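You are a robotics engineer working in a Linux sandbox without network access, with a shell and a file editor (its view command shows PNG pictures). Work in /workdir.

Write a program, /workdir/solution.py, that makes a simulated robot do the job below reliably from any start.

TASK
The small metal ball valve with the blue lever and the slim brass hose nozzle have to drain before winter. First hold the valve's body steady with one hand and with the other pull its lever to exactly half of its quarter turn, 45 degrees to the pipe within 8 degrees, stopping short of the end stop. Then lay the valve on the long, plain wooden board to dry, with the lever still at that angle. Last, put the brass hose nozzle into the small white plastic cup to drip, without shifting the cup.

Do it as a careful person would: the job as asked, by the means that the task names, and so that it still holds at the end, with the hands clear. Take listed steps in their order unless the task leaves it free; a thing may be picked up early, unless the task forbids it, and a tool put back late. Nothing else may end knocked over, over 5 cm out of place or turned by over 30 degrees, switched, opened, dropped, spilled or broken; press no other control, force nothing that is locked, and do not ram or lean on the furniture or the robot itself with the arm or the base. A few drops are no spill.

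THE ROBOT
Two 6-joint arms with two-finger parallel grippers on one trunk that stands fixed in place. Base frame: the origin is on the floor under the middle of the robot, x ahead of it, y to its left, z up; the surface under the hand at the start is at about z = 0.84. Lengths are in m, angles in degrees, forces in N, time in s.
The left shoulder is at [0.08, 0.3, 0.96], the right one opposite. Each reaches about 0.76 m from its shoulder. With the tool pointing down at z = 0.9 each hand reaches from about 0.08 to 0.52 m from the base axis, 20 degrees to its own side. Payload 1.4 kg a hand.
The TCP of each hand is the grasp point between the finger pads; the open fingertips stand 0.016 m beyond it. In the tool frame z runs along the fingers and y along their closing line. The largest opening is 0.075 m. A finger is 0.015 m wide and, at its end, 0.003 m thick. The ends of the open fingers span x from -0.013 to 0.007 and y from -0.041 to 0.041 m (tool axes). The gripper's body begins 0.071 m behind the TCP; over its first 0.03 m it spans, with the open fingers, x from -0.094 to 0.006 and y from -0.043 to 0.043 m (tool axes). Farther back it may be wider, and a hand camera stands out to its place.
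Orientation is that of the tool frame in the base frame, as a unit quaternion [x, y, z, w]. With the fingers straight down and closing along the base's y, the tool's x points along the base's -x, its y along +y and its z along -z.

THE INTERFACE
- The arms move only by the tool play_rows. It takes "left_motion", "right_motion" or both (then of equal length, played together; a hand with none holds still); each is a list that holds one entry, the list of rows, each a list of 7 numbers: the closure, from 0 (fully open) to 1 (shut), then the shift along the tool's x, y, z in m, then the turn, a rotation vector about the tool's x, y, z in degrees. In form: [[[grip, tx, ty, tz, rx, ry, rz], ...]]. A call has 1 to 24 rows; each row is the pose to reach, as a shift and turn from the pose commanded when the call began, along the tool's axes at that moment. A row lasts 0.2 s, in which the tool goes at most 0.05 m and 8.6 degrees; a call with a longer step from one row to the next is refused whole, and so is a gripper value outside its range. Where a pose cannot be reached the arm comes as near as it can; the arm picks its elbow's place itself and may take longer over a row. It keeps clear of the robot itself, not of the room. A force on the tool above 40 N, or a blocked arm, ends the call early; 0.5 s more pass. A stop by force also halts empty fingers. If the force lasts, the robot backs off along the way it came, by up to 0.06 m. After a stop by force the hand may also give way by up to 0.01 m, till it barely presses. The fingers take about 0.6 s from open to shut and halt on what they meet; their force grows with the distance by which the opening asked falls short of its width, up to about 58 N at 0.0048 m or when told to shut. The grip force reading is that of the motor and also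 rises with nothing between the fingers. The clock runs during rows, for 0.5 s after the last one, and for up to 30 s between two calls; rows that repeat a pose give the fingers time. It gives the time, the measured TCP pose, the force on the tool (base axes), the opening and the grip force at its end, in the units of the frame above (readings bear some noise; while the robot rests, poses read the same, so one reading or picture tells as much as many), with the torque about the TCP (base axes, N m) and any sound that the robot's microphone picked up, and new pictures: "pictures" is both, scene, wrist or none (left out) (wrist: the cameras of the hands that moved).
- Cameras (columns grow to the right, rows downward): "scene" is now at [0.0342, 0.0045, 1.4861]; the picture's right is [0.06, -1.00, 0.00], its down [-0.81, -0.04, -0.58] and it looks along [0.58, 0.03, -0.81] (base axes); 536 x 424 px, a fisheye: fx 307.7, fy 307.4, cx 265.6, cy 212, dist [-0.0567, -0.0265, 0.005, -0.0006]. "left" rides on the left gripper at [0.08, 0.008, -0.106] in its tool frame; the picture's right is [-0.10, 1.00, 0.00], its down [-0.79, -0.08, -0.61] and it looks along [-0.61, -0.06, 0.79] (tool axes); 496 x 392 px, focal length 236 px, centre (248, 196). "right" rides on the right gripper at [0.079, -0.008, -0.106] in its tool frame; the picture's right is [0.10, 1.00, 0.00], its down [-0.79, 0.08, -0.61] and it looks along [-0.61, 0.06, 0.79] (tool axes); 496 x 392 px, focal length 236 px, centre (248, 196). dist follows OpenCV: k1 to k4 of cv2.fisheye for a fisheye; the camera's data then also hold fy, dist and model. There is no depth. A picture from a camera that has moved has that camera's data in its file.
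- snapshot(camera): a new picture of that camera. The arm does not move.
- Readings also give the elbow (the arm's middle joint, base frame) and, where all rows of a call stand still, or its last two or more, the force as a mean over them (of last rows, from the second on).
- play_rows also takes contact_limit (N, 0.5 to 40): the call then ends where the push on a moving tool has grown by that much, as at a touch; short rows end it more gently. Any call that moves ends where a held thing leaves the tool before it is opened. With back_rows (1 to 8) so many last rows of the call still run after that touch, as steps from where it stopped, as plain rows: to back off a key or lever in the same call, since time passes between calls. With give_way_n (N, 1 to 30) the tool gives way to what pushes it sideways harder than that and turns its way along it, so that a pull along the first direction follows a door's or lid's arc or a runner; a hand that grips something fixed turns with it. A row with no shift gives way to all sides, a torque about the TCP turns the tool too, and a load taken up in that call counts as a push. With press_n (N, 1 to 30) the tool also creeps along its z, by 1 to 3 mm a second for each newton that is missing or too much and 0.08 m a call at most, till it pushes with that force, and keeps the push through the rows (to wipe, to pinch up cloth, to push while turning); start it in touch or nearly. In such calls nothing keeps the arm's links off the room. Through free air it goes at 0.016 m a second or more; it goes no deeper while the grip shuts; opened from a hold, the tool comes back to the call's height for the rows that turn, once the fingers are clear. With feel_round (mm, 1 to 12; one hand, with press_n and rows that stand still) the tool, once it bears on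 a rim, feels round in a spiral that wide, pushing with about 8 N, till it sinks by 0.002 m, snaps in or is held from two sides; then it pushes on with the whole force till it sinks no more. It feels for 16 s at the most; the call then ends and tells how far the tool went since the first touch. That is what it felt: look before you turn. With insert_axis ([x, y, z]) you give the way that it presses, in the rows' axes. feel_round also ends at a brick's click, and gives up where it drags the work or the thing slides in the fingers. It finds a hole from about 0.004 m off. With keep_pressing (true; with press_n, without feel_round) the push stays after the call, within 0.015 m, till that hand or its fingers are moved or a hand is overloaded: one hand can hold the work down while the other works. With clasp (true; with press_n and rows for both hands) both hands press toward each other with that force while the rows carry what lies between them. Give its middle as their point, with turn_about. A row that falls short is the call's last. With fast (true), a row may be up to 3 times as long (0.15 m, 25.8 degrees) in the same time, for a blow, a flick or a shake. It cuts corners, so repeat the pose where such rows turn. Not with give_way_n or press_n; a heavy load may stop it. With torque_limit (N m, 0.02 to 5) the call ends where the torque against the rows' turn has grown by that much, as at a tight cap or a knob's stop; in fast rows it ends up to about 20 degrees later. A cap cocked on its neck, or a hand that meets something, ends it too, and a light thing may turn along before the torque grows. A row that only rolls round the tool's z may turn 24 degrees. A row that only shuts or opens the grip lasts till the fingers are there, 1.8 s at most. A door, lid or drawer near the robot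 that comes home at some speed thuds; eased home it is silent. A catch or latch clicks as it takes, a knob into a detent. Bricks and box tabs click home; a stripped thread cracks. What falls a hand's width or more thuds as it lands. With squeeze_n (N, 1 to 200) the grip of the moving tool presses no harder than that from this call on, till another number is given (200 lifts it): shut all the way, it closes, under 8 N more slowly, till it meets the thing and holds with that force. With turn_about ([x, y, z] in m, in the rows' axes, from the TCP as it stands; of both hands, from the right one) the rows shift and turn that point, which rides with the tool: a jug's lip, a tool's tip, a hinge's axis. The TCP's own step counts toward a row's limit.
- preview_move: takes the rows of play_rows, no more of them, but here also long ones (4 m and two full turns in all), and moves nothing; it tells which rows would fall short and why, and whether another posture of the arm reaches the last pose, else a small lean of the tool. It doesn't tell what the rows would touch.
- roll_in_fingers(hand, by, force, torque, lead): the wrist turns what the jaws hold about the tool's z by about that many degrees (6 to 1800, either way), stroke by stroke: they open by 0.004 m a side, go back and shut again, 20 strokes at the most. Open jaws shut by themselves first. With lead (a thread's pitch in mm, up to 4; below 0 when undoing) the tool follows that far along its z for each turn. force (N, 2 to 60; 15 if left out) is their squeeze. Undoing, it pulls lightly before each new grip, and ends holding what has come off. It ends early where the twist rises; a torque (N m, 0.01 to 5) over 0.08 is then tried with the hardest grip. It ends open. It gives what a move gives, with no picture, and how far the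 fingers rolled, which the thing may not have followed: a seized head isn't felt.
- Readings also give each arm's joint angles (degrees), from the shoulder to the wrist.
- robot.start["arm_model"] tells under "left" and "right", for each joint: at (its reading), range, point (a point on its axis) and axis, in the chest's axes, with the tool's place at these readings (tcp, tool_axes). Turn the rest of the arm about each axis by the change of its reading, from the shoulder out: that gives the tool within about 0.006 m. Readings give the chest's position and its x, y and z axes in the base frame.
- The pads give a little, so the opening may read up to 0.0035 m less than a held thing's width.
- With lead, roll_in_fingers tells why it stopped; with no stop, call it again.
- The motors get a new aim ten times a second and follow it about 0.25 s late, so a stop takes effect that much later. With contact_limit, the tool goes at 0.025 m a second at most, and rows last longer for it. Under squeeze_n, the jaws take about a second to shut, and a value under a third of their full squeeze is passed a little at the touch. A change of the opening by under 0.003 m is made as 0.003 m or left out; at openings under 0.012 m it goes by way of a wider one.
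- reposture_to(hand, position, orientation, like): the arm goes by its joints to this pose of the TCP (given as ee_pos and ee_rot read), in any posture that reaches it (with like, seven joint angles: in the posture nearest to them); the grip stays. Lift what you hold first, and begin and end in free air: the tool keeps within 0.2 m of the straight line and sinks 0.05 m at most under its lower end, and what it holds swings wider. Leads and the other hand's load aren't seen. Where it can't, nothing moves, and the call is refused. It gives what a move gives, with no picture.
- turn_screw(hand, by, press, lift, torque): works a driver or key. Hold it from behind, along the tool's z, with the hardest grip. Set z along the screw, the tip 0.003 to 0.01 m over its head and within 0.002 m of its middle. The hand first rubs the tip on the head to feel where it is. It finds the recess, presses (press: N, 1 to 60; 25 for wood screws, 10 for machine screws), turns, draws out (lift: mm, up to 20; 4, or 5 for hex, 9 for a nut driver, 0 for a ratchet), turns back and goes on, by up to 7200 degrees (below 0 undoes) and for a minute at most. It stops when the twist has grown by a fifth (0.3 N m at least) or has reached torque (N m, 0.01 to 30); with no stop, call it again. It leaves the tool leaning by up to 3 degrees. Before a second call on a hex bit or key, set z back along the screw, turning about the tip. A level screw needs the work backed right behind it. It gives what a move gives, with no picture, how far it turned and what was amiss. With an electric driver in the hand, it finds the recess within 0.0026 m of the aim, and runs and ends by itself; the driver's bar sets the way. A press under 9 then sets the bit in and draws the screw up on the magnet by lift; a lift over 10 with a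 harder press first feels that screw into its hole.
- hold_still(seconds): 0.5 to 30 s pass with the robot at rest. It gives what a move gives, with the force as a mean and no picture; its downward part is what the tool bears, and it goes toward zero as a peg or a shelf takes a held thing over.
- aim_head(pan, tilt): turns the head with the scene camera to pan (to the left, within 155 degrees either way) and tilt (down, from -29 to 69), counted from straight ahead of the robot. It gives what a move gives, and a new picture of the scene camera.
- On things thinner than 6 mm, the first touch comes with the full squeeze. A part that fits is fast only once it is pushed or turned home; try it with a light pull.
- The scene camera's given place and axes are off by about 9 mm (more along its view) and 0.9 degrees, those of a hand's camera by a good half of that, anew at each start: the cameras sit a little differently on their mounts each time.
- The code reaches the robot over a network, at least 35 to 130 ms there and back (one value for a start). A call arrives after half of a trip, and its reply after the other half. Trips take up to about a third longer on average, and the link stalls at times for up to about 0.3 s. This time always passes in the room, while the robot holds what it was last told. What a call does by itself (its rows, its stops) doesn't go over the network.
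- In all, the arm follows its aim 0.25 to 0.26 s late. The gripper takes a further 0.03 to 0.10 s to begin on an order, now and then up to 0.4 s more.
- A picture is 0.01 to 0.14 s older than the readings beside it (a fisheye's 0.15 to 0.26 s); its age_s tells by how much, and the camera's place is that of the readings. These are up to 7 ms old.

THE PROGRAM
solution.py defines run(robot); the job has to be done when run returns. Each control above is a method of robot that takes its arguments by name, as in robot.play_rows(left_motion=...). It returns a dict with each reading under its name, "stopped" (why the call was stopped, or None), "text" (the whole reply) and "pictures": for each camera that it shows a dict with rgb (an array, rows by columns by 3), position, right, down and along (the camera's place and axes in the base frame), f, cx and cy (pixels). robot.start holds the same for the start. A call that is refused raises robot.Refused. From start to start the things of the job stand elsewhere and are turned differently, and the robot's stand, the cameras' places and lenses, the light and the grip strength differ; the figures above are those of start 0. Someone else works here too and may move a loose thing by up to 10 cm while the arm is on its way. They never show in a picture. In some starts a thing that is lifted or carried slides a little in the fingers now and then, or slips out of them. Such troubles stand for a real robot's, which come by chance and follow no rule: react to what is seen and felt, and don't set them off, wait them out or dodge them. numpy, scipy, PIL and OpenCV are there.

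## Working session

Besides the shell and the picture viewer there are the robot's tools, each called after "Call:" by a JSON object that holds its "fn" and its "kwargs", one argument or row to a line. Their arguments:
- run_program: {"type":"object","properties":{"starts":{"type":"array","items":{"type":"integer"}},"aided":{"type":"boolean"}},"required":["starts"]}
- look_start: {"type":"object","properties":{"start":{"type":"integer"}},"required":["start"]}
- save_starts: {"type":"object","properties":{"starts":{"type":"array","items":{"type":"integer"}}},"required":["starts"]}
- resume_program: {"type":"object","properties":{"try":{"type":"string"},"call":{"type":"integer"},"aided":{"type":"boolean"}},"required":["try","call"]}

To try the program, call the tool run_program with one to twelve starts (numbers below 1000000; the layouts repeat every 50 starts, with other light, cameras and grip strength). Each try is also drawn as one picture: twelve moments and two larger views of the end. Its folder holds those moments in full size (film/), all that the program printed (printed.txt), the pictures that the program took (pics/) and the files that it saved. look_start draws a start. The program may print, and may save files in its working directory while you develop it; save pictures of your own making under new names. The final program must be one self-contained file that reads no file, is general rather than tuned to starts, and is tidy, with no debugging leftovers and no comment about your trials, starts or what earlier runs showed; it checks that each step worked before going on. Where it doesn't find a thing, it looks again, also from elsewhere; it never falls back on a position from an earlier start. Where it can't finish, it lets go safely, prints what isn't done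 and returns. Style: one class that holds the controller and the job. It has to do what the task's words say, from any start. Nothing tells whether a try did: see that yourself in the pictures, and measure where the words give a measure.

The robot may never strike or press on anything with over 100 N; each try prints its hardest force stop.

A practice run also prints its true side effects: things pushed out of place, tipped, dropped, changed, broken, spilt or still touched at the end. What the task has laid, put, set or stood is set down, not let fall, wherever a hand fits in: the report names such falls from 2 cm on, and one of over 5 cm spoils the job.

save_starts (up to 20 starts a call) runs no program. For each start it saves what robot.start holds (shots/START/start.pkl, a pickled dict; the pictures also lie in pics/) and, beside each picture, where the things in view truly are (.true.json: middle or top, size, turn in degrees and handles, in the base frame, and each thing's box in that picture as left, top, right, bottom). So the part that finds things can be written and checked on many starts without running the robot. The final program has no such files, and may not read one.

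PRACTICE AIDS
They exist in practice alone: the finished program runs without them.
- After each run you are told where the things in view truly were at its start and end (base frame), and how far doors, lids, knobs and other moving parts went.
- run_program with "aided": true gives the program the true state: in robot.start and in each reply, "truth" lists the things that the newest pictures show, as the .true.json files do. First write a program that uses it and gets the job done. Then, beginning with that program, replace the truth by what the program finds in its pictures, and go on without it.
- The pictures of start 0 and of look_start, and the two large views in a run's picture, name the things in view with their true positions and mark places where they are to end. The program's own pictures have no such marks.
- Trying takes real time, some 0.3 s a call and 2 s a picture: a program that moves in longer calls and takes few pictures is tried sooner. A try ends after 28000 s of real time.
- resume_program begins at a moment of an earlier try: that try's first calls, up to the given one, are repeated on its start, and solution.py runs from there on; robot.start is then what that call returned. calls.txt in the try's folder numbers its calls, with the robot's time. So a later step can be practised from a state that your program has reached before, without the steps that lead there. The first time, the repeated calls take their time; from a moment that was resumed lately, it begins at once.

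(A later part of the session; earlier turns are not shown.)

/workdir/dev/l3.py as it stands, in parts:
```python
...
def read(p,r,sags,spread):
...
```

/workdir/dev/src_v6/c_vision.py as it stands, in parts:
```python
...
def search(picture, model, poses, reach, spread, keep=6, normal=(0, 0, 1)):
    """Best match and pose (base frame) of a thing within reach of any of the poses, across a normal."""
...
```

```bash
cd /workdir; cat > dev/lagstat.py <<'EOF'
import re,glob,sys,numpy as np
out=[]
for f in sorted(glob.glob('/workdir/runs/0[2-9]*/log.txt')):
    if f.split('/')[-2][:3]<sys.argv[1]: continue
    L=[l for l in open(f).read().split('\n') if 'TRUE' not in l]
    for i,l in enumerate(L):
        if '> lower' not in l: continue
        g=np.array(re.search(r'\[(.*?)\|',l)[1].split(),float); p=L[i-1] if 'settle' in L[i-1] or 'travel' in L[i-1] else L[i-2]
        if 'miss' not in p: continue
        z=float(re.search(r'\[(.*?)\|',p)[1].split()[2])+eval(re.search(r'miss (\[.*?\])',p)[1])[2]
        h=z-g[2]; lag=0; worst=0; at=0
        for x in L[i+1:i+30]:
            if not x.strip().startswith('. ['): break
            step=max(5,h/2); nh=eval(x.strip()[2:])[2]-g[2]; sunk=h-nh
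            if sunk>=.6*step:
                if lag+step-sunk>worst and lag: worst,at=lag,h
                lag=0
            else: lag+=step-sunk
            h=nh
        out.append((worst,at,f.split('/')[-2],'cup' if 'set_down' not in L[i-1] else 'set',g[:2],h))
print(len(out),'without any stall',sum(o[0]==0 for o in out))
for o in sorted(out,key=lambda o:-o[0])[:22]: print('%.0f at h=%.0f'%o[:2],*o[2:5],'end %.0f'%o[5])
print('cup ends',sorted(round(o[5]) for o in out if o[3]=='cup'))
EOF
python3 dev/lagstat.py 030
```

```text
112 without any stall 76
52 at h=35 040_start25 cup [674. 203.] end 22
39 at h=15 039_start44 cup [620. 143.] end 4
19 at h=14 033_start24 cup [442. -84.] end -0
16 at h=30 034_start14 cup [467.  94.] end 0
13 at h=17 040_start63 set [456.  85.] end 0
13 at h=29 040_start46 set [387. 124.] end 3
12 at h=28 033_start24 set [ 452. -120.] end -2
12 at h=23 034_start51 cup [617.  73.] end -2
12 at h=29 038_start34 set [525. -79.] end -0
10 at h=27 038_start33 set [500. -79.] end 0
10 at h=29 040_start49 cup [591. 184.] end -2
10 at h=27 033_start17 set [ 384. -196.] end 6
10 at h=27 039_start36 cup [657. 204.] end 1
10 at h=22 040_start63 set [584. -30.] end -1
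9 at h=26 039_start42 set [390. -26.] end -1
9 at h=28 034_start69 cup [558. 130.] end -1
9 at h=22 037_start26 set [ 486. -173.] end 0
8 at h=26 033_start23 cup [597. 117.] end -3
8 at h=27 035_start48 cup [600. 132.] end 2
8 at h=24 034_start14 set [460.  91.] end -2
7 at h=22 039_start38 set [365.  53.] end 5
7 at h=20 034_start70 set [575. -89.] end -2
cup ends [-5, -4, -4, -3, -3, -3, -2, -2, -2, -2, -2, -2, -2, -1, -1, -1, -1, -1, -1, -1, -1, -1, -1, 0, 0, 0, 0, 0, 1, 1, 1, 2, 2, 4, 7, 7, 12, 14, 18, 20, 22, 42]
```

```bash
cd /workdir && wc -l src/*.py && cat dev/build.sh && cat src/e_job.py
```

```text
   79 src/a_head.py
   70 src/b_shapes.py
  205 src/c_vision.py
  101 src/d_arm.py
  888 src/e_job.py
 1343 total
#!/bin/bash
# dev/build.sh [debug file]
cd /workdir; cat src/a_head.py src/b_shapes.py src/c_vision.py src/d_arm.py src/e_job.py "$@" > solution.py


# ---------------------------------------------------------------- the job

LEVER_GOAL = 45
PINCH = shift(0.032, 0, 0.06) @ tool(0, -64)       # the hand on the lever, in the lever's frame
SWEEP = np.array([*turn("z", (10, -25, -63)) @ PINCH, *turn("z", (0, -LEVER_GOAL)) @ PINCH @ shift(z=-0.065)])
SURE = {"valve": 0.36, "board": 0.42, "nozzle": 0.32, "cup": 0.46}
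DETOUR = 3.0                                       # cost of setting a thing down to take it anew
HOPELESS = 30.0


class Job:
    """Controller and job. A step that goes wrong raises RuntimeError and is tried again."""

    def __init__(self, robot):
        self.robot, self.reading = robot, robot.start
        self.closure = dict.fromkeys(SIDE, 0.0)
        self.mount = {hand: inv(self.pose(hand)) @ camera_pose(robot.start["pictures"][hand]) for hand in SIDE}
        self.mount_error = dict.fromkeys(SIDE, np.zeros(3))
        self.head_error = np.zeros(3)                  # how far the head camera misplaces things
        self.first_overview = self.overview = None     # the head camera's pictures of the table
        self.things = {}                               # name -> pose of what stands free
        self.load = None                               # the grasp by which a thing is held
        self.failed_grasps = []
        self.false_leads = {name: [] for name in SURE}
        self.entry_costs = {}
        self.detour = DETOUR
        self.lever = 0

    # ------------------------------------------------------------ moving

    def pose(self, hand):
        axes = Rotation.from_quat(self.reading[hand + "_ee_rot"]).as_matrix()
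        return frame(self.reading[hand + "_ee_pos"], axes)

    def width(self, hand):
        return self.reading[hand + "_gripper_width"]

    def holds(self, hand):
        return self.load is not None and self.load.hand == hand

    def gap(self, hand, goal):
        """How far the hand is from a pose; 3 degrees count as a centimetre."""
        miss = inv(self.pose(hand)) @ goal
        return max(norm(miss[:3, 3]), norm(rotation_vector(miss)) / 300)

    def note(self, reading):
        self.reading = reading
        if self.load and self.width(self.load.hand) < self.load.width - 0.005:
            raise RuntimeError(f"the {self.load.name} slipped")
        if reading["stopped"]:
            raise RuntimeError(f"a move was stopped: {reading['stopped']}")

    def play(self, hand, path, **options):
        """Plays one row for each pose. Rows count from the measured pose, which makes up for the sag."""
        origin = self.pose(hand)
        for first in range(0, len(path), 24):
            steps = inv(origin) @ path[first:first + 24]
            rows = [[self.closure[hand], *step[:3, 3].tolist(), *rotation_vector(step).tolist()] for step in steps]
            self.note(self.robot.play_rows(**{hand + "_motion": [rows]}, **options))
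            origin = origin @ steps[-1]
            if "out of reach" in self.reading["text"] or self.gap(hand, origin) > 0.04:
                return

    def reposture(self, hand, goal):
        """Goes to a near pose by the joints, into the posture that the plans reckon with."""
        azimuth, lift, elbow, nod, swing, roll = joints_for(hand, goal)[0].tolist()
        side = SIDE[hand]
        self.note(self.robot.reposture_to(hand=hand, position=goal[:3, 3].tolist(),
                                          orientation=Rotation.from_matrix(goal[:3, :3]).as_quat().tolist(),
                                          like=[-side * azimuth, lift, 0, elbow, nod, 90 + side * swing, -side * roll]))

    def glide(self, hand, goal, step=0.015):
        """Moves in a straight line, more slowly where the joints have far to go."""
        start = self.pose(hand)
        change = inv(start) @ goal
        place, rotation = change[:3, 3], rotation_vector(change)
        swing = np.ptp(joints_for(hand, np.array([start, goal]))[0][:, :3], axis=0).max()
        count = int(max(norm(place) / step, norm(rotation) / 5, swing / 3)) + 1
        self.play(hand, np.array([start @ from_vectors(place * k, rotation * k)
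                                  for k in np.arange(1, count + 1) / count]))

    def settle(self, hand, goal, within=0.002):
        """Glides to a pose and works off what the joints' friction leaves over, asking less as it goes on.

        It gives up where something is in the way.
        """
        push = np.zeros(3)
        for leniency in (1, 1, 1, 1.3, 1.7, 2, 2.5, 3):
            miss = inv(self.pose(hand)) @ goal
            square = norm(rotation_vector(miss)) < 2.5 * leniency
            if square and norm(miss[:3, 3]) < within * leniency:
                return
            self.glide(hand, self.pose(hand) @ frame(miss[:3, 3]) if square else goal)
            push += (goal - self.pose(hand))[:3, 3]
            if norm(push) > 0.045 or self.reading[hand + "_wrist_force"] @ push < -25 * norm(push):
                return

    def route(self, hand, goal):
        """Poses on the way to a goal, by the joints, over the lowest arch that keeps clear of everything."""
        start, routes = self.pose(hand), []
        for rise in (0, 0.03, 0.06, 0.1, 0.14):
            top = min(start[2, 3], goal[2, 3]) + rise
            corners = [eased(hand, shift(z=top - end[2, 3]) @ end) for end in (start, goal) if top > end[2, 3] + 0.01]
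            angles = joints_for(hand, np.array([start, *corners, goal]))[0]
            path = poses_for(hand, np.vstack([np.linspace(a, b, 80) for a, b in zip(angles, angles[1:])]))
            gone = norm(path[::4, :3, 3] - start[:3, 3], axis=1)
            left = norm(path[::4, :3, 3] - goal[:3, 3], axis=1)
            gaps = self.clearance(hand, path[::4], self.width(hand))
            wanted = np.minimum(gaps[0] + gone / 2, gaps[-1] + left / 2).clip(None, 0.035)
            routes.append(((wanted - gaps).max() + rise / 20, path))
        path = min(routes, key=lambda route: route[0])[1]
        steps = inv(path[:-1]) @ path[1:]
        turns = np.degrees(Rotation.from_matrix(steps[:, :3, :3]).magnitude())
        pace = 0.022 if self.holds(hand) else 0.032
        rows = np.r_[0, np.cumsum(np.maximum(norm(steps[:, :3, 3], axis=1) / pace, turns / 5.5))]
        shares = np.linspace(0, 1, int(rows[-1] * 1.1) + 4)[1:]
        shares -= np.sin(2 * np.pi * shares) / 25
        return path[np.interp(shares * rows[-1], rows, np.arange(len(path))).round().astype(int)]

    def travel(self, hand, goal):
        """Goes to a pose; where the arm cannot follow the route, it takes a new posture and goes on."""
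        for _ in range(3):
            self.play(hand, self.route(hand, goal))
            if self.gap(hand, goal) > 0.03:
                self.reposture(hand, eased(hand, shift(z=0.01) @ self.pose(hand)))
            if self.gap(hand, goal) < 0.03:
                return
        raise RuntimeError(f"the {hand} arm does not get where it should")

    def grip(self, hand, opening, **options):
        self.closure[hand] = float(np.clip(1 - opening / WIDEST, 0, 1))
        with suppress(RuntimeError):  # the next move tells if anything is amiss
            self.play(hand, np.array([self.pose(hand)] * 4), **options)

    def park(self, hand):
        """Takes the hand out of the head camera's view; a load stays above the place it came from."""
        home = shift(0.33, 0.36 * SIDE[hand], 1.03) @ tool(0, 10)
        if self.holds(hand):
            home = eased(hand, shift(z=0.08) @ self.load.origin)
        if self.gap(hand, home) > 0.03:
            self.travel(hand, home)

    def lower(self, goal):
        """Lowers the load until something bears it. Returns whether that is about at the hand's goal.

        The joints' friction also halts the hand, so the higher it halts, the longer it is pushed on.
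        """
        hand, lag = self.load.hand, 0.0
        height = self.pose(hand)[2, 3] - goal[2, 3]
        while lag < min(0.005 + 1.5 * max(0, height + 0.003), 0.04) and height > -0.035:
            step = max(0.005, height / 2)
            aside = (goal - self.pose(hand))[:2, 3] * (height > 0.008 and not lag)  # no steering once it may touch
            self.glide(hand, shift(*aside, -step) @ self.pose(hand), step=0.004)
            sunk = height - (self.pose(hand)[2, 3] - goal[2, 3])
            height, lag = height - sunk, lag + step - sunk if sunk < 0.6 * step else 0.0
        self.glide(hand, shift(z=0.7 * lag) @ self.pose(hand))  # takes the push off again
        return -0.035 < height < 0.018

    # ------------------------------------------------------------ seeing

    def model(self, name):
        return shape(name, self.lever if name == "valve" else 0)

    def middle(self, name, pose):
        return apply(pose, self.model(name)["middle"])

    def look(self, camera, subject=None):
        """A new picture, with the hands blanked out, and their load unless it is the subject."""
        picture = prepare(self.robot.snapshot(camera=camera)["pictures"][camera])
        if camera in SIDE:
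            picture["tool"] = picture["pose"] @ inv(self.mount[camera])
            picture["pose"] = picture["tool"] @ frame(self.mount_error[camera]) @ self.mount[camera]
            front = np.array([[7, 0, 15], [7, 2, 15], [7, 0, -70], [7, 30, -70]]) / 1000
            front[:, 1] += self.width(camera) / 2
            covers = [apply(picture["tool"], front * [1, side, 1]) for side in (-1, 1)]
        else:
            picture["pose"][:3, 3] -= self.head_error
            covers = [apply(self.pose(hand), part) for hand in SIDE for part in hand_parts(self.width(hand))]
        if self.load and self.load.name != subject:
            covers.append(apply(self.pose(self.load.hand) @ self.load.hold, self.model(self.load.name)["corners"]))
        for cover in covers:
            pixels = project(picture, apply(inv(picture["pose"]), cover)).round().astype(np.int32)
            cv2.fillConvexPoly(picture["free"], cv2.convexHull(pixels), 0)
        return picture

    def calibrate(self):
        """Finds each hand camera's true place from where it sees the fingertips, in two pictures that agree."""
        for hand, side in SIDE.items():
            offsets, self.closure[hand] = [], 0.0
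            for y, heading, tilt in ((0.22, 20, 10), (0.17, 25, 12), (0.25, 0, 15), (0.12, 30, 15), (0.2, 0, 35)):
                self.travel(hand, shift(0.4, y * side, 1.01) @ tool(-heading * side, tilt))
                offset = camera_offset(self.look(hand), self.mount[hand])
                if offset is None:
                    continue
                offsets.append(offset)
                agreeing = [other for other in offsets if norm(other - offset) < 0.0015]
                self.mount_error[hand] = np.median(agreeing if len(agreeing) > 1 else offsets, axis=0)
                if len(agreeing) > 1:
                    break
            self.park(hand)

    def support(self, name, x, y):
        """Height of what bears a thing at this place."""
        if name not in ("valve", "nozzle") or "board" not in self.things:
            return TABLE + 0 * x
        inside = distance_to("board", self.things["board"], shift(x, y, TABLE + 0.01)[..., :3, 3]) < 0
        return np.where(inside, BOARD_TOP, TABLE)

    def rests(self, name, upset=False):
        """The ways in which a thing may rest at the origin: upright, or upset."""
        if upset:
            return [turn("z", yaw) @ way for way in fallen(name, self.lever) for yaw in range(0, 360, 15)]
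        return list(turn("z", {"valve": range(0, 360, 15), "board": range(0, 180, 6)}.get(name, [0])))

    def grounded(self, name, seen):
        """The pose at rest that comes nearest to one that was seen."""
        way = max([np.eye(4), *fallen(name, self.lever)], key=lambda way: way[2, :3] @ seen[2, :3])
        axis = 2 if name == "nozzle" and way[2, 2] < 0.5 else 0
        pose = turn("z", bearing(seen[:3, axis])) @ way
        place = self.middle(name, seen)
        return shift(*(place - self.middle(name, pose))[:2], self.support(name, *place[:2])) @ pose

    def overviews(self):
        """Pictures of the table from the head, aimed straight ahead and then elsewhere."""
        for hand in SIDE:
            self.park(hand)
        self.note(self.robot.aim_head(pan=0, tilt=42))
        self.overview = self.look("scene")
        self.first_overview = self.first_overview or self.overview
        yield self.overview
        for side in SIDE.values():
            self.note(self.robot.aim_head(pan=14 * side, tilt=36 - 6 * side))
            yield self.look("scene")

    def spot(self, picture, name):
        """Best match and pose of a thing anywhere in a picture of the head's."""
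        model, leads, known = self.model(name), self.false_leads[name], self.things.get(name)
        score, pose = search_table(discounted(picture, name, leads), model, self.rests(name), self.support)
        rival, other = 0.0, None
        if name in ("board", "cup"):
            if known is not None:  # they do not get far
                rival, other = search(picture, model, known @ turn("z", range(-30, 31, 6)), 0.1, FLAT)
                rival *= 1.3
        elif picture is self.overview and score < 1.3 * SURE[name]:  # what is upset shows as a change
            altered = discounted(only_changes(picture, self.first_overview), name, leads)
            rival, other = search_table(altered, model, self.rests(name, upset=True), self.support)
            rival *= 0.9
        return (rival, other) if rival > score else (score, pose)

    def inspect(self, name, former):
        """Whether a hand's camera finds a thing: where the head saw it, where it was, or behind the cup."""
        places = [self.middle(name, pose) for pose in (self.things[name], former) if pose is not None]
        if name in ("valve", "nozzle") and "cup" in self.things:
            places.append(self.things["cup"][:3, 3] * [1.1, 1.1, 1] + [0, 0, 0.015])
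        places = [place for k, place in enumerate(places) if all(norm(place - other) > 0.04 for other in places[:k])]
        best = 0.35
        for views in zip(*(self.choose_views(name, place) for place in places)):
            for place, (hand, pose) in zip(places, views):
                self.closure[hand] = 0.0
                self.travel(hand, pose)
                score, seen = self.seek(self.look(hand), name, place, 0.065)
                self.park(hand)
                if score > best:
                    best, self.things[name] = score, self.grounded(name, seen)
                if score > 0.44:
                    return True
        if best == 0.35:
            self.false_leads[name].append(places[0])
        return best > 0.35

    def survey(self, *names):
< truncated lines 284-595 >
...          puts = self.put(rests)
            moves = np.stack([puts, shift(z=0.06) @ puts, puts @ shift(z=-0.05)], 1)
            cost = self.burden("right", moves, 0.045, skip=("board",)) + 0.3 * np.sin(np.radians(yaw)) ** 2
            self.things["valve"] = rests[cost.argmin()]
            self.entry_costs.clear()
            later = min(self.choose_grasp("nozzle", self.things["nozzle"]).cost, 10)
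            options.append((cost.min() + later + 6 * abs(along), self.things.pop("valve")))
        return min(options, key=lambda option: option[0])[1]

    # ------------------------------------------------------------ taking and setting down

    def check_hold(self):
        """Measures how the load sits in the fingers, in which it may have sagged or slid."""
        load = self.load
        if load.name == "valve" and load.rest[2, 2] < 0.99:  # lying on its side, it is hidden by a finger
            return
        picture = self.look(load.hand, load.name)
        guesses = picture["tool"] @ turn("y", range(-8, 33, 8) if load.name == "valve" else 0) @ load.hold
        seen = self.sight(picture, load.name, guesses, 0.008, (0.003, 0.003, 0.005, 4, 4, 4), least=0.15)
        load.hold = inv(picture["tool"]) @ seen

    def put(self, rests):
        """The hand's poses that bring the load to rest; a valve that has sagged much stays askew."""
        load = self.load
        hands = shift(z=load.level) @ rests @ inv(load.hold)
        if load.name != "valve":
            return hands
        askew, corners = steepened(hands, 54), apply(load.hold, self.model("valve")["corners"])
        return shift(z=apply(hands, corners)[..., 2].min(-1) - apply(askew, corners)[..., 2].min(-1)) @ askew

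    def nudge(self, path):
        """Turns the valve on the table by pushing one of its ends with the shut fingers."""
        self.closure["right"] = 1.0
        self.travel("right", shift(z=0.06) @ self.things["valve"] @ path[0])
        valve = self.sight(self.look("right"), "valve", self.things["valve"], 0.03)
        self.settle("right", valve @ path[0], 0.004)
        valve = self.sight(self.look("right"), "valve", valve, least=0.18)  # the fingers hide much of it
        self.settle("right", valve @ path[0], 0.003)
        self.glide("right", valve @ path[1], step=0.004)
        self.glide("right", shift(z=0.01) @ valve @ path[0])
        self.glide("right", shift(z=0.06) @ self.pose("right"))

    def take(self, grasp, seen):
        """Closes in on a thing by sight, grips it and lifts it."""
        name, hand = grasp.name, grasp.hand
        self.failed_grasps.append((hand, self.things[name] @ grasp.pose))
        self.closure[hand] = 1 - grasp.opening / WIDEST
        self.travel(hand, standoff(seen @ grasp.pose, 0.05))
        for back, reach, spread in ((0.025, 0.025, LOOSE), (0, 0.02, NEAR), (0, 0.012, NEAR)):
            seen = self.sight(self.look(hand), name, seen, reach, spread, least=0.31)
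            self.relocate(name, seen)
            self.settle(hand, seen @ grasp.pose @ shift(z=-back), 0.003)
        if self.gap(hand, seen @ grasp.pose) > 0.025 or norm((self.pose(hand) - seen @ grasp.pose)[:3, 3]) > 0.01:
            raise RuntimeError(f"the hand does not get to the {name}")
        if name == "nozzle" and seen[2, 2] < 0.5:  # the fingertips have to get below its middle
            self.glide(hand, shift(z=-0.006) @ self.pose(hand))
        for squeeze in (6, 200):  # gently at first, so that nothing is flicked away
            self.grip(hand, 0, squeeze_n=squeeze)
        if not 0.011 < self.width(hand) < 0.031:
            raise RuntimeError(f"the fingers missed the {name}")
        self.failed_grasps.clear()
        self.load, grasp.origin, grasp.width, grasp.loose = grasp, self.pose(hand), self.width(hand), False
        grasp.level = self.middle(name, seen)[2] - self.middle(name, self.things.pop(name))[2]
        self.glide(hand, shift(z=0.05) @ self.pose(hand), step=0.008)
        self.check_hold()
        if name == "nozzle" and grasp.direct:
            grasp.direct = self.choose_entry(hand, grasp.hold)[0] < self.detour

    def approach(self, name):
        """Brings a hand near a thing, choosing anew by what it sees there. Returns the grasp and the sight."""
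        seen = self.things[name]
        grasp = self.choose_grasp(name, seen)
        for _ in range(3):
            if grasp.cost > HOPELESS:
                break
            hand, goal, self.closure[grasp.hand] = grasp.hand, self.things[name] @ grasp.pose, 0.0
            self.failed_grasps.append((hand, goal))
            self.travel(hand, eased(hand, standoff(goal, 0.085)))
            seen = self.find(hand, name)
            self.failed_grasps.pop()
            self.relocate(name, seen)
            grasp = self.choose_grasp(name, self.things[name], **{hand: seen})
            if grasp.hand != hand:
                self.park(hand)
                seen = self.things[name]
            elif norm(rotation_vector(inv(goal) @ self.things[name] @ grasp.pose)) < 30:
                break
        return grasp, seen

    def pick(self, name):
        """Takes a thing up, or only turns it where that makes for a much better grasp."""
        grasp, seen = self.approach(name)
        if name == "valve" and grasp.cost > DETOUR + 1.5 and self.things[name][2, 2] > 0.5:
            cost, path = self.choose_nudge()
            if cost < grasp.cost:
                return self.nudge(path)
        if grasp.cost > HOPELESS:
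            raise RuntimeError(f"the {name} is out of reach")
        self.take(grasp, seen)

    def fetch(self, name):
        """Gets a thing into a grasp that suits the job, setting it down on the way if need be."""
        self.detour = DETOUR
        for _ in range(5):
            if not self.load:
                self.pick(name)
            if self.load and self.load.direct:
                return
            if self.load:
                self.detour += DETOUR
                spot = self.choose_spot()
                self.carry(spot)
                self.set_down(spot)
            self.survey(name)
        raise RuntimeError(f"no good grasp of the {name} was found")

    def carry(self, rest):
        """Brings the load a little above a pose."""
        self.travel(self.load.hand, shift(z=0.045) @ self.put(rest))
        self.check_hold()
        self.settle(self.load.hand, shift(z=0.03) @ self.put(rest), 0.006)

    def set_down(self, rest):
        load = self.load
        if not self.lower(self.put(rest)):
            raise RuntimeError(f"the {load.name} does not come to rest")
        self.things[load.name] = self.pose(load.hand) @ load.hold
        self.let_go(load.hand, 0.024)

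    def let_go(self, hand, wider, back=0.05):
        """Opens the fingers, at first just enough for a load to settle between them, and withdraws."""
        width = self.width(hand)
        if self.holds(hand):
            self.load = None
            self.grip(hand, width + 0.005)
        self.grip(hand, width + wider)
        force = np.array(self.reading[hand + "_wrist_force"])
        if norm(force) > 12:  # gives way first, so as not to drag along what it bears on
            self.glide(hand, frame(force / 1000) @ self.pose(hand))
        self.glide(hand, eased(hand, shift(z=0.03) @ self.pose(hand) @ shift(z=-back)), step=0.01)

    def recover(self, keep):
        """After a mishap: frees the hands, except (with keep) one that still holds its load well."""
        self.reading, load = self.robot.hold_still(seconds=0.5), self.load
        if load:
            width, load.width = load.width, self.width(load.hand)
            if load.width < 0.005:
                self.things[load.name], self.load = self.grounded(load.name, self.pose(load.hand) @ load.hold), None
        for hand in SIDE:
            if not self.holds(hand):
                if self.pose(hand)[2, 3] < 1.0 or self.width(hand) < 0.03:
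                    self.let_go(hand, max(0, 0.04 - self.width(hand)))
                self.park(hand)
        if not self.load:
            return
        hand, pose = load.hand, self.pose(load.hand)
        load.loose |= load.width < width - 0.003  # it hangs by a thinner part
        if not load.loose:
            self.settle(hand, eased(hand, shift(z=max(0.03, 1 - pose[2, 3])) @ pose), 0.008)
        if load.loose or not keep:
            if self.pose(hand)[2, 3] > load.origin[2, 3] + 0.06:
                self.travel(hand, shift(z=0.05) @ load.origin)
            self.lower(frame([*self.pose(hand)[:2, 3], load.origin[2, 3] + 0.015 * load.loose]))
            self.things[load.name] = self.grounded(load.name, self.pose(hand) @ load.hold)
            self.let_go(hand, 0.024)

    # ------------------------------------------------------------ the lever

    def read_lever(self, valve):
        """Measures the lever from two sides. Returns the valve's pose."""
        hold, angles = self.load.hold, []
        guesses = shift(z=(-0.024, 0, 0.024))[:, None] @ valve @ inv(hold) @ turn("y", (-8, 0, 10, 20)) @ hold
        for side in (25, 0):
            self.settle("left", valve @ turn("z", -side) @ PINCH @ shift(z=-0.06), 0.008)
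            picture = self.look("left", "valve")
            pose = inv(picture["pose"]) @ self.sight(picture, "valve", guesses, 0.03, least=0.3)
            score, angle, pose = fit_lever(picture, pose)
            if score < 0.45:
                raise RuntimeError("the lever does not show clearly")
            guesses = valve = picture["pose"] @ pose
            angles.append(angle)
            self.lever = round(np.mean(angles))
        return valve

    def present_valve(self):
        """Holds the valve where the left hand can swing the lever, allowing for how it is seen to sit."""
        hold, self.closure["left"] = self.load.hold, 1 - 0.04 / WIDEST
        for bearable in (0.7, 1.5, 3):
            planned = self.choose_posture(hold)
            self.travel("right", planned @ inv(hold))
            self.settle("right", planned @ inv(hold), 0.006)
            self.travel("left", planned @ turn("z", -25) @ PINCH @ shift(z=-0.1))
            valve = self.read_lever(planned)
            if self.burden("left", (valve @ SWEEP)[None], 0.04)[0] < bearable:
                return valve
            hold = inv(self.pose("right")) @ valve
            self.glide("left", eased("left", self.pose("left") @ shift(z=-0.08)))
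        raise RuntimeError("the left hand cannot follow the lever")

    def pull_lever(self, valve, lift, slack):
        """Pinches the lever, swings it about the stem to the goal, and lets go of it."""
        pinch = turn("z", -self.lever) @ shift(z=lift) @ PINCH
        self.settle("left", valve @ pinch @ shift(z=-0.055), 0.006)
        for back in (0.025, 0):
            self.settle("left", valve @ pinch @ shift(z=-back))
            valve = self.sight(self.look("left", "valve"), "valve", valve)
        self.settle("left", valve @ pinch)
        self.grip("left", 0)
        if 0.011 < self.width("left") < 0.017:
            way = LEVER_GOAL - self.lever
            end = way + slack * np.sign(way)
            angles = np.r_[np.linspace(0, end, int(abs(end) / 3) + 2)[1:], end, np.linspace(end, way, 3)]
            self.play("left", valve @ turn("z", -angles) @ inv(valve) @ self.pose("left"))
            self.lever = LEVER_GOAL
        self.grip("left", 0.034)
        self.glide("left", self.pose("left") @ shift(z=-0.055))
        return valve

    def set_lever(self):
        valve, slack = self.present_valve(), 3
        if self.lever <= 4:  # it rests against its stop
            self.lever = 0
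        for lift in (0, -0.003, 0.003, -0.005, 0.005):
            wanted = LEVER_GOAL - self.lever
            if abs(wanted) <= 3:
                break
            valve = self.read_lever(self.pull_lever(valve, lift, slack))
            if abs(LEVER_GOAL - self.lever - wanted) > 1 or abs(wanted) < 10:
                slack = np.clip(slack + (LEVER_GOAL - self.lever) * np.sign(wanted), 1, slack + 4)
        if abs(self.lever - LEVER_GOAL) > 4:
            raise RuntimeError("the lever does not come to its angle")
        self.glide("left", self.pose("left") @ shift(z=-0.04))
        self.park("left")

    # ------------------------------------------------------------ the steps

    def lay_valve(self):
        rest = self.choose_rest()
        self.carry(rest)
        self.set_down(rest)
        self.survey("board", "valve")
        ends = apply(self.things["valve"], block((-0.03, 0.03), (0,), (0.017,))) * [1, 1, 0] + [0, 0, TABLE]
        if any(self.support("valve", *ends[:, :2].T) < BOARD_TOP):
            raise RuntimeError("the valve is not on the board")

    def drain_valve(self):
        self.survey("board", "valve", "nozzle", "cup")
        self.fetch("valve")
        self.set_lever()
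        self.lay_valve()

    def stand_nozzle(self):
        hand, cup = self.load.hand, self.find_cup()
        self.check_hold()
        _, above, inside = self.choose_entry(hand, self.load.hold)
        self.settle(hand, cup @ frame([0, 0, 0.012] - above[:3, 2] * [0.055, 0.055, 0]) @ above, 0.008)
        score, seen = self.sight_cup(cup, 0.015)
        if score > 0.3:
            cup = seen
        self.settle(hand, shift(z=0.005) @ cup @ above, 0.004)
        self.confirm_cup()
        halfway = shift(z=0.04) @ cup @ inside
        self.settle(hand, halfway, 0.004)
        if norm((self.pose(hand) - halfway)[:3, 3]) > 0.014 or not self.lower(cup @ inside):
            raise RuntimeError("the nozzle does not go into the cup")
        self.things["nozzle"] = self.pose(hand) @ self.load.hold
        self.let_go(hand, 0.009, back=0)

    def drain_nozzle(self):
        if not self.load and self.nozzle_in_cup():
            return
        self.survey("nozzle", "cup")
        self.fetch("nozzle")
        self.stand_nozzle()
        if not self.nozzle_in_cup():
            raise RuntimeError("the nozzle is not in the cup")

    def attempt(self, step):
        """Tries a step until it works. Returns what went wrong if it never does."""
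        for number in range(8):
            try:
                return step()
            except (RuntimeError, self.robot.Refused) as error:
                trouble = error
            for _ in range(3):
                with suppress(RuntimeError, self.robot.Refused):
                    self.recover(keep=number % 2 == 0)
                    break
        return trouble

    def run(self):
        steps = {"checking the cameras": self.calibrate,
                 "setting the lever and laying the valve on the board": self.drain_valve,
                 "putting the nozzle into the cup": self.drain_nozzle}
        for number, step in enumerate(steps.values()):
            trouble = self.attempt(step)
            if trouble:
                print(f"Not done: {'; '.join(list(steps)[number:])} ({trouble}).")
                return
        print("Done.")


def run(robot):
    Job(robot).run()
```

```bash
cd /workdir && sed -n 280,600p src/e_job.py
```

```text
                score, pose = self.spot(picture, name)
                if score >= belief[name]:
                    belief[name], self.things[name] = score, self.grounded(name, pose)
            if all(belief[name] >= SURE[name] for name in belief):
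                break
        for name in belief:
            doubtful = belief[name] < SURE[name] or self.things[name][2, 2] < 0.5 or self.false_leads[name]
            if doubtful and name != "board" and not self.load and self.inspect(name, former.get(name)):
                self.false_leads[name].clear()
            elif belief[name] < 0.6 * SURE[name]:
                raise RuntimeError(f"the {name} is not in sight")

    def fit(self, picture, name, guesses, reach, spread=LOOSE):
        """Best match and pose of a thing near a guess, or near any of several."""
        guesses = np.reshape(guesses, (-1, 4, 4))
        ray = self.middle(name, guesses[0]) - picture["pose"][:3, 3]
        depth = min(0.7 * reach, 0.025) / norm(ray)
        depths = np.linspace(-depth, depth, 2 * int(10 * depth) + 3)[:, None] * ray
        guesses = (frame(depths)[:, None] @ guesses).reshape(-1, 4, 4)
        return search(picture, self.model(name), guesses, reach, spread, min(5 + len(guesses) // 5, 20), ray)

    def sight(self, picture, name, guesses, reach=0.015, spread=LOOSE, least=0.28):
        """Pose of a thing that has to show near a guess."""
        score, pose = self.fit(picture, name, guesses, reach, spread)
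        if score < least:
            raise RuntimeError(f"the {name} is not where it was")
        return pose

    def seek(self, picture, name, place, reach):
        """Best match and pose of a thing that rests in any way near a place."""
        x, y = place[:2]
        places = shift(x, y, self.support(name, x, y) + np.array([-0.014, 0, 0.014]))
        rests = places[:, None] @ (self.rests(name) + self.rests(name, upset=True))
        return search(picture, self.model(name), rests.reshape(-1, 4, 4), reach, (0.01, 0.01, 0.008, 4, 4, 8), 20)

    def find(self, hand, name):
        """Pose of a thing near its known place, from a hand's camera. It may rest otherwise than thought."""
        picture, known = self.look(hand), self.things[name]
        score, pose = self.fit(picture, name, known, 0.055)
        if score < 0.55:
            rival, other = self.seek(picture, name, self.middle(name, known), 0.04)
            if 0.9 * rival > score:
                score, pose = rival, other
        if score < 0.35:
            self.false_leads[name].append(self.middle(name, known))
            raise RuntimeError(f"the {name} is not where it was")
        self.false_leads[name].clear()
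        return pose

    def relocate(self, name, seen):
        """Puts a thing's place right. A small correction goes for all that the head camera has placed."""
        pose = self.grounded(name, seen)
        change = (self.middle(name, pose) - self.middle(name, self.things[name])) * [1, 1, 0]
        if norm(self.head_error - change) < 0.035 and pose[2, :3] @ self.things[name][2, :3] > 0.9:
            self.head_error = self.head_error - change
            self.things = {other: frame(change) @ place for other, place in self.things.items()}
        self.things[name] = pose

    def sight_cup(self, cup, reach):
        """Match and pose of the cup near a guess, from the camera of the hand that holds the nozzle."""
        score, seen = self.fit(self.look(self.load.hand), "cup", cup, reach, (0.01, 0.01, 0.01, 3, 3, 1))
        return score, frame(apply(seen, [0, 0, 0.06])) @ shift(z=-0.06)

    def find_cup(self):
        """Pose of the cup from the hand that holds the nozzle: one clear sight, or two faint ones that agree."""
        sights = []
        for view in self.choose_cup_views():
            self.travel(self.load.hand, eased(self.load.hand, view))
            score, seen = self.sight_cup(self.things["cup"], 0.06)
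            if score > 0.42 or (score > 0.25 and any(norm(seen - other) < 0.018 for other in sights)):
                return seen
            sights.append(seen)
        raise RuntimeError("the cup is not where it was")

    def confirm_cup(self):
        """Makes sure with the head camera that nobody has moved the cup."""
        score, pose = self.spot(self.look("scene"), "cup")
        if score > SURE["cup"] and norm((pose - self.things["cup"])[:2, 3]) > 0.025:
            raise RuntimeError("the cup is not where it was")

    def nozzle_in_cup(self):
        """Whether the head camera sees brass in the cup's mouth."""
        self.survey("cup")
        picture = self.overview
        mouth = np.vstack([lathe((66, radius)) for radius in range(4, 28, 3)]) / 1000
        pixels = project(picture, apply(inv(picture["pose"]) @ self.things["cup"], mouth))
        return (sample(picture["colour"]["nozzle"], pixels) > 0.3).mean() > 0.06

    # ------------------------------------------------------------ planning

    def clearance(self, hand, poses, opening, skip=()):
        """Least distance, at each pose, of the hand and its load from the table and the things."""
        cloud = np.vstack(hand_parts(opening))
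        if self.holds(hand):
            cloud = np.vstack([cloud, apply(self.load.hold, self.model(self.load.name)["points"][::25])])
        points = apply(poses, cloud)
        heights = points[..., 2] - TABLE
        if skip:  # the fingers have to come near the table to take or leave a thing
            heights = heights + 0.02 * (norm(cloud, axis=1) < 0.085)
        gaps = [distance_to(name, pose, points) for name, pose in self.things.items() if name not in skip]
        return np.minimum.reduce([heights, *gaps]).min(-1)

    def burden(self, hand, moves, opening, skip=(), skew=np.eye(4)):
        """Cost of each sequence of poses, by how near it comes to the arm's limits and to things.

        The skew takes true poses to those that the arm has to be asked for.
        """
        angles, spare = joints_for(hand, skew @ moves)
        room = np.minimum(angles - LIMITS[:, 0], LIMITS[:, 1] - angles)
        room[..., 3::2] *= np.cos(np.radians(angles[..., 4:5])).clip(0.4)  # a swung wrist needs more of these
        cost = strain(room.min((-2, -1)) / 13) + strain(spare.min(-1) / 0.02 - 0.15)
        usable = cost < 8
        if usable.any():
            cost[usable] += 2 * strain(self.clearance(hand, moves[usable], opening, skip).min(-1) / 0.025)
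        return np.where(usable, cost, cost + HOPELESS)

    def blockage(self, name, eyes, place):
        """Cost of each viewpoint, by how near other things stand to its line of sight to a place."""
        rays = place + np.linspace(0.15, 0.7, 8)[:, None] * (eyes - place)[:, None]
        return sum(strain(distance_to(other, pose, rays).min(-1) / 0.03)
                   for other, pose in self.things.items() if other not in (name, "board"))

    def choose_views(self, name, place):
        """Two hands and poses for seeing a place from above, past the other things and from different sides."""
        side, slant, roll = grid(range(0, 360, 20), (20, 35, 50), range(0, 360, 30))
        cameras = frame(place) @ tool(side, slant) @ turn("z", roll) @ shift(0, 0.05, -0.24)
        poses = np.array([cameras @ inv(self.mount[hand]) for hand in SIDE])
        cost = np.array([self.burden(hand, each[:, None], WIDEST) for hand, each in zip(SIDE, poses)])
        cost += self.blockage(name, cameras[:, :3, 3], place) + slant / 50 + abs(wrap(roll - 90)) / 300
        for _ in range(2):
            by, k = np.unravel_index(cost.argmin(), cost.shape)
            yield list(SIDE)[by], poses[by, k]
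            cost += 2 * (norm((cameras - cameras[k])[:, :3, 3], axis=1) < 0.12)

    def choose_cup_views(self):
        """Poses near the entry from which the loaded hand sees the whole cup, on either side of the nozzle."""
        hand, cup, views = self.load.hand, self.things["cup"][:3, 3], []
        above = self.choose_entry(hand, self.load.hold)[1]
        for aside in (-0.055, 0.055):
            back, tilt = grid(np.arange(0.03, 0.15, 0.015), (30, 36, 42, 48))
            places = cup + apply(turn("z", bearing(above[:3, 2])) @ shift(-back, aside), [0, 0, 0.015])
            poses = frame(places) @ steepened(above, tilt)
            foot = apply(inv(poses @ self.mount[hand]), cup)
            cost = self.burden(hand, poses[:, None], 0.02) + strain((foot[:, 1] / foot[:, 2] + 0.8) / 0.25) + 5 * back
            views.append((cost.min(), poses[cost.argmin()]))
        return [pose for _, pose in sorted(views, key=lambda view: view[0])]

    def valve_grasps(self, hand, valve, opening):
        """Grasps of the valve's hexagons, the holds once the jaws have squared it up, and their costs.

        One that lies on its side can be stood up again by a hand that is half open and leans over.
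        """
        roll = np.degrees(np.arctan2(valve[2, 1], valve[2, 2]))
        faces = min(round(abs(roll) / 60), 2 if opening == WIDEST else 1)
        flat = 60 * faces * np.sign(roll)
        bank = np.clip(roll - flat, -30, 30) * (faces > 0)
        end, slant, tilt = grid((-1, 1), range(-35, 36, 5), range(16, 33 if faces == 1 else 53, 4))
        places = shift(0.031 * end, 0, 0.021 + abs(bank) * opening / 200)
        grasps = valve @ rolled(bank - roll) @ places @ tool(90 + 90 * end + slant, tilt)
        holds = inv(rolled(-flat) @ places @ tool(90 + 90 * end, tilt))
        cost = (slant / 30) ** 4 + abs(slant) / 100 + ((tilt - (24 if faces == 1 else 38)) / 40) ** 2
        if opening < WIDEST:
            cost = 4 * cost + 0.3
        cost += 0.3 * (hand == "left") + 2 * (faces > 0) * (end > 0) + DETOUR * (faces == 2)
        if self.lever > 10:  # the lever stands in the way of these
            cost += HOPELESS * ((end > 0) | (abs(slant) > 20))
        direct = (end < 0) & (hand == "right") & (faces == 0)
        return grasps, holds, rolled(roll if faces == 2 else 0.4 * flat), cost, np.where(direct, 0, np.inf)

    def nozzle_grasps(self, hand, nozzle, opening):
        """Grasps of the standing or lying nozzle, the holds that they give, and their costs."""
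        if nozzle[2, 2] > 0.5:
            along, tilt, heading = grid([0.063], range(30, 71, 5), range(-90, 91, 10))
            squared = grasps = frame(nozzle[:3, 3]) @ shift(z=along) @ tool(heading, tilt)
            rest, cost = np.eye(4), ((tilt - 45) / 40) ** 2 + 15 * (WIDEST - opening)
        else:
            along, tilt, heading, slant, bank = grid((0.009, 0.025, 0.04, 0.058), range(-35, 56, 10), (0, 180),
                                                     range(-45, 46, 15), range(-24, 25, 8))
            axis = (nozzle @ shift(z=along))[:, :3, 3]
            banked = frame(axis) @ turn("z", bearing(nozzle[:3, 2])) @ turn("x", bank)
            tips = block((-0.013, 0.007), (-opening / 2 - 0.003, opening / 2 + 0.003), [0.016])
            turned = tool(heading + slant, tilt)
            rise = self.support("nozzle", *axis.T[:2]) + 0.001 - apply(banked @ turned, tips)[..., 2].min(-1)
            raised = banked @ shift(z=rise / np.cos(np.radians(bank)))
            squared, grasps, rest = raised @ tool(heading, tilt), raised @ turned, fallen("nozzle", 0)[0]
            bite = -apply(inv(banked) @ grasps, tips)[..., 2].min(-1)
            width = np.where(along < 0.02, 0.029, 0.022) / np.cos(np.radians(slant)) + abs(slant) / 2500
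            cost = ((tilt.clip(0) / 60) ** 2 + (slant / (45 - 300 * along)) ** 2 + ((along - 0.03) / 0.05) ** 2
                    + 3 * strain(bite / 0.008 - 0.1) + 2 * strain((opening - width) / 0.03))
        holds = inv(squared) @ nozzle
        slopes = np.degrees(np.arctan2(-holds[:, 0, 2], -holds[:, 2, 2])).round() * (along > 0.05)
        onward = np.full(len(cost), np.inf)
        for slope in set(slopes[(slopes > 0) & (slopes < 85)]):
            alike = slopes == slope
            if (hand, slope) not in self.entry_costs:
                self.entry_costs[hand, slope] = self.choose_entry(hand, holds[alike][cost[alike].argmin()])[0]
            onward[alike] = self.entry_costs[hand, slope]
        return grasps, holds, rest, cost, onward

    def choose_grasp(self, name, pose, bound=np.inf, **sights):
        """The best grasp of a thing at this pose that costs less than the bound, given where a hand sees it.

        A grasp is direct if the job can go on from it.
        """
        best = SimpleNamespace(cost=bound)
        family = self.valve_grasps if name == "valve" else self.nozzle_grasps
        for opening, hand in product((WIDEST, 0.052, 0.04)[:2 if name == "valve" else 3], SIDE):
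            grasps, holds, rest, cost, onward = family(hand, pose, opening)
            cost += onward.clip(None, self.detour)
            cost += sum(1.5 * (norm((grasps - failed) * [1, 1, 1, 8], axis=(1, 2)) < 0.35)
                        for by, failed in self.failed_grasps if by == hand)
            worth = cost < best.cost
            moves = np.stack([grasps, standoff(grasps, 0.055), shift(z=0.025) @ grasps], 1)[worth]
            cost[worth] += self.burden(hand, moves, opening, (name,), sights.get(hand, pose) @ inv(pose))
            cost[worth] += self.blockage(name, apply(moves[:, 1], self.mount[hand][:3, 3]), self.middle(name, pose)) / 2
            k = cost.argmin()
            if cost[k] < best.cost:
                best = SimpleNamespace(name=name, hand=hand, cost=cost[k], pose=inv(pose) @ grasps[k], opening=opening,
                                       hold=holds[k], rest=rest, direct=onward[k] < self.detour)
        return best

    def choose_nudge(self):
        """Cost, and first and last pose (valve's frame), of the push that best frees the valve for a grasp."""
        valve, options = self.things["valve"], []
        for end, side, stroke in product((-1, 1), (-1, 1), (0.028, 0.042)):
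            heading, tilt = grid(range(0, 360, 10), (36, 42, 48))
            ahead = tool(heading, 90)[:, :3, 2]
            hands = frame(-0.003 * ahead) @ tool(heading, tilt)
            contact = 0.018 + 0.008 * abs(ahead[:, 1])
            paths = np.stack([shift(0.033 * end, side * (contact + gap), 0.023) @ hands
                              for gap in (0.013, -stroke)], 1)
            moves = valve @ np.concatenate([paths, shift(z=0.05) @ paths[:, :1]], 1)
            cost = self.burden("right", moves, 0, skip=("valve",))
            cost += HOPELESS * ((side * ahead[:, 1] > 0.2) | (end * ahead[:, 0] > 0.4))
            pivot = shift(x=-0.015 * end)
            turned = valve @ pivot @ turn("z", -end * side * np.degrees(np.arctan(stroke / 0.048))) @ inv(pivot)
            room = min(distance_to(name, pose, apply(turned, self.model("valve")["corners"])).min()
                       for name, pose in self.things.items() if name != "valve")
            later = 1.5 + strain(room / 0.02) + self.choose_grasp("valve", turned).cost
            options.append((cost.min() + later, paths[cost.argmin()]))
        return min(options, key=lambda option: option[0])

    def choose_entry(self, hand, hold):
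        """Cost and the hand's poses (above, inside; cup's frame) for standing the nozzle in the cup."""
        heading, lean = grid(range(-90, 91, 10), range(-15, 16, 5))
        upright = turn("z", -bearing(inv(hold)[:3, 2])) @ inv(hold)
        above, inside = (shift(z=z) @ turn("z", heading) @ shift(x=-slope / 3000) @ turn("y", slope) @ upright
                         for z, slope in ((0.086, lean), (0.005, np.maximum(lean, 0.4 * lean))))
        back = np.linspace(0, 0.07, 24)
        fingers = apply(inside, np.column_stack([0.007 + 0 * back, 0.017 + 0.22 * back, 0.016 - back]))
        over_rim = np.where(norm(fingers[..., :2], axis=-1) > 0.03, fingers[..., 2] - 0.066, 1).min(-1)
        cup = frame(self.things["cup"][:3, 3])
        moves = np.stack([shift(z=0.025) @ cup @ above, cup @ inside], 1)
        cost = self.burden(hand, moves, 0.035, skip=("cup", "nozzle"))
        cost += (lean / 15) ** 2 + ((0.008 - over_rim) / 0.012).clip(0) ** 2
        k = cost.argmin()
        return cost[k], above[k], inside[k]

    def choose_spot(self):
        """A pose on bare table for the load, from which it can be taken well."""
        load, picture = self.load, self.overview
        x, y = grid(np.arange(0.4, 0.66, 0.025), np.arange(-0.3, 0.15, 0.03))
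        patches = apply(shift(x, y, TABLE), block(*[np.linspace(-0.05, 0.05, 7)] * 2, [0]))
        colours = sample(picture["lab"], project(picture, apply(inv(picture["pose"]), patches)))
        odd = norm(colours - np.median(colours, axis=(0, 1)), axis=-1) > 20
        ground = 2 * odd.mean(1) + 10 * (colours[..., 0] < 45).mean(1)
        index, yaw = grid(np.flatnonzero(ground < ground.min() + 1), range(0, 360, 10))
        spots = shift(x[index], y[index], TABLE) @ turn("z", yaw) @ load.rest
        puts = self.put(spots)
        moves = np.stack([puts, shift(z=0.05) @ puts, puts @ shift(z=-0.05)], 1)
        room = np.min([distance_to(name, pose, spots[:, :3, 3]) for name, pose in self.things.items()], 0)
        cost = self.burden(load.hand, moves, 0.045, skip=(load.name,)) + ground[index] + 2 * strain(room / 0.08)
        cost += 2 * norm(puts[:, :3, 3] - self.pose(load.hand)[:3, 3], axis=1)
        least, best = HOPELESS, None
        for k in np.argsort(cost)[:900]:
            if cost[k] < least:
                total = cost[k] + self.choose_grasp(load.name, spots[k], least - cost[k]).cost
                if total < least - 1e-6:
                    least, best = total, spots[k]
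        if best is None:
            raise RuntimeError(f"there is no place for the {load.name}")
        return best

    def choose_posture(self, hold):
        """Pose in which the right hand holds the valve so that the left can work the lever."""
        random = np.random.default_rng(0)
        leftmost = min(0.12, max(self.things[name][1, 3] for name in ("board", "cup")) - 0.03)
        low, high = np.array([[0.45, -0.15, 0.88, 50, -35, -180], [0.57, leftmost, 1.05, 130, 35, 180]])
        draws = random.uniform(low, high, (4000, 6))
        for narrowing in (0.1, 0.05, 0.03, 0.015, 0):
            poses = frame(draws[:, :3], Rotation.from_euler("ZYX", draws[:, 3:], degrees=True).as_matrix())
            right = poses @ inv(hold)
            room = np.min([norm(draws[:, :2] - self.things[name][:2, 3], axis=1) for name in ("nozzle", "cup")], 0)
            cost = (self.burden("right", np.stack([right, shift(z=0.03) @ right], 1), self.width("right"))
                    + self.burden("left", shift(z=-0.015) @ poses[:, None] @ SWEEP, 0.04)
                    + strain(room / 0.15) + 4 * draws[:, 2] - 3 * draws[:, 0])
            draws = np.repeat(draws[np.argsort(cost)[:10]], 40, axis=0)
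            draws = (draws + narrowing * (high - low) * random.normal(size=draws.shape)).clip(low, high)
        return poses[cost.argmin()]

    def choose_rest(self):
        """Pose for the valve on the board's middle line that leaves room to fetch the nozzle."""
        options, yaw = [], np.arange(0, 360, 10)
        for along in (0, -0.03, 0.03, -0.05, 0.05):
            rests = self.things["board"] @ shift(along, 0, BOARD_TOP - TABLE) @ turn("z", yaw) @ self.load.rest
            puts = self.put(rests)
            moves = np.stack([puts, shift(z=0.06) @ puts, puts @ shift(z=-0.05)], 1)
            cost = self.burden("right", moves, 0.045, skip=("board",)) + 0.3 * np.sin(np.radians(yaw)) ** 2
            self.things["valve"] = rests[cost.argmin()]
            self.entry_costs.clear()
            later = min(self.choose_grasp("nozzle", self.things["nozzle"]).cost, 10)
            options.append((cost.min() + later + 6 * abs(along), self.things.pop("valve")))
        return min(options, key=lambda option: option[0])[1]

    # ------------------------------------------------------------ taking and setting down

    def check_hold(self):
        """Measures how the load sits in the fingers, in which it may have sagged or slid."""
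        load = self.load
        if load.name == "valve" and load.rest[2, 2] < 0.99:  # lying on its side, it is hidden by a finger
            return
```

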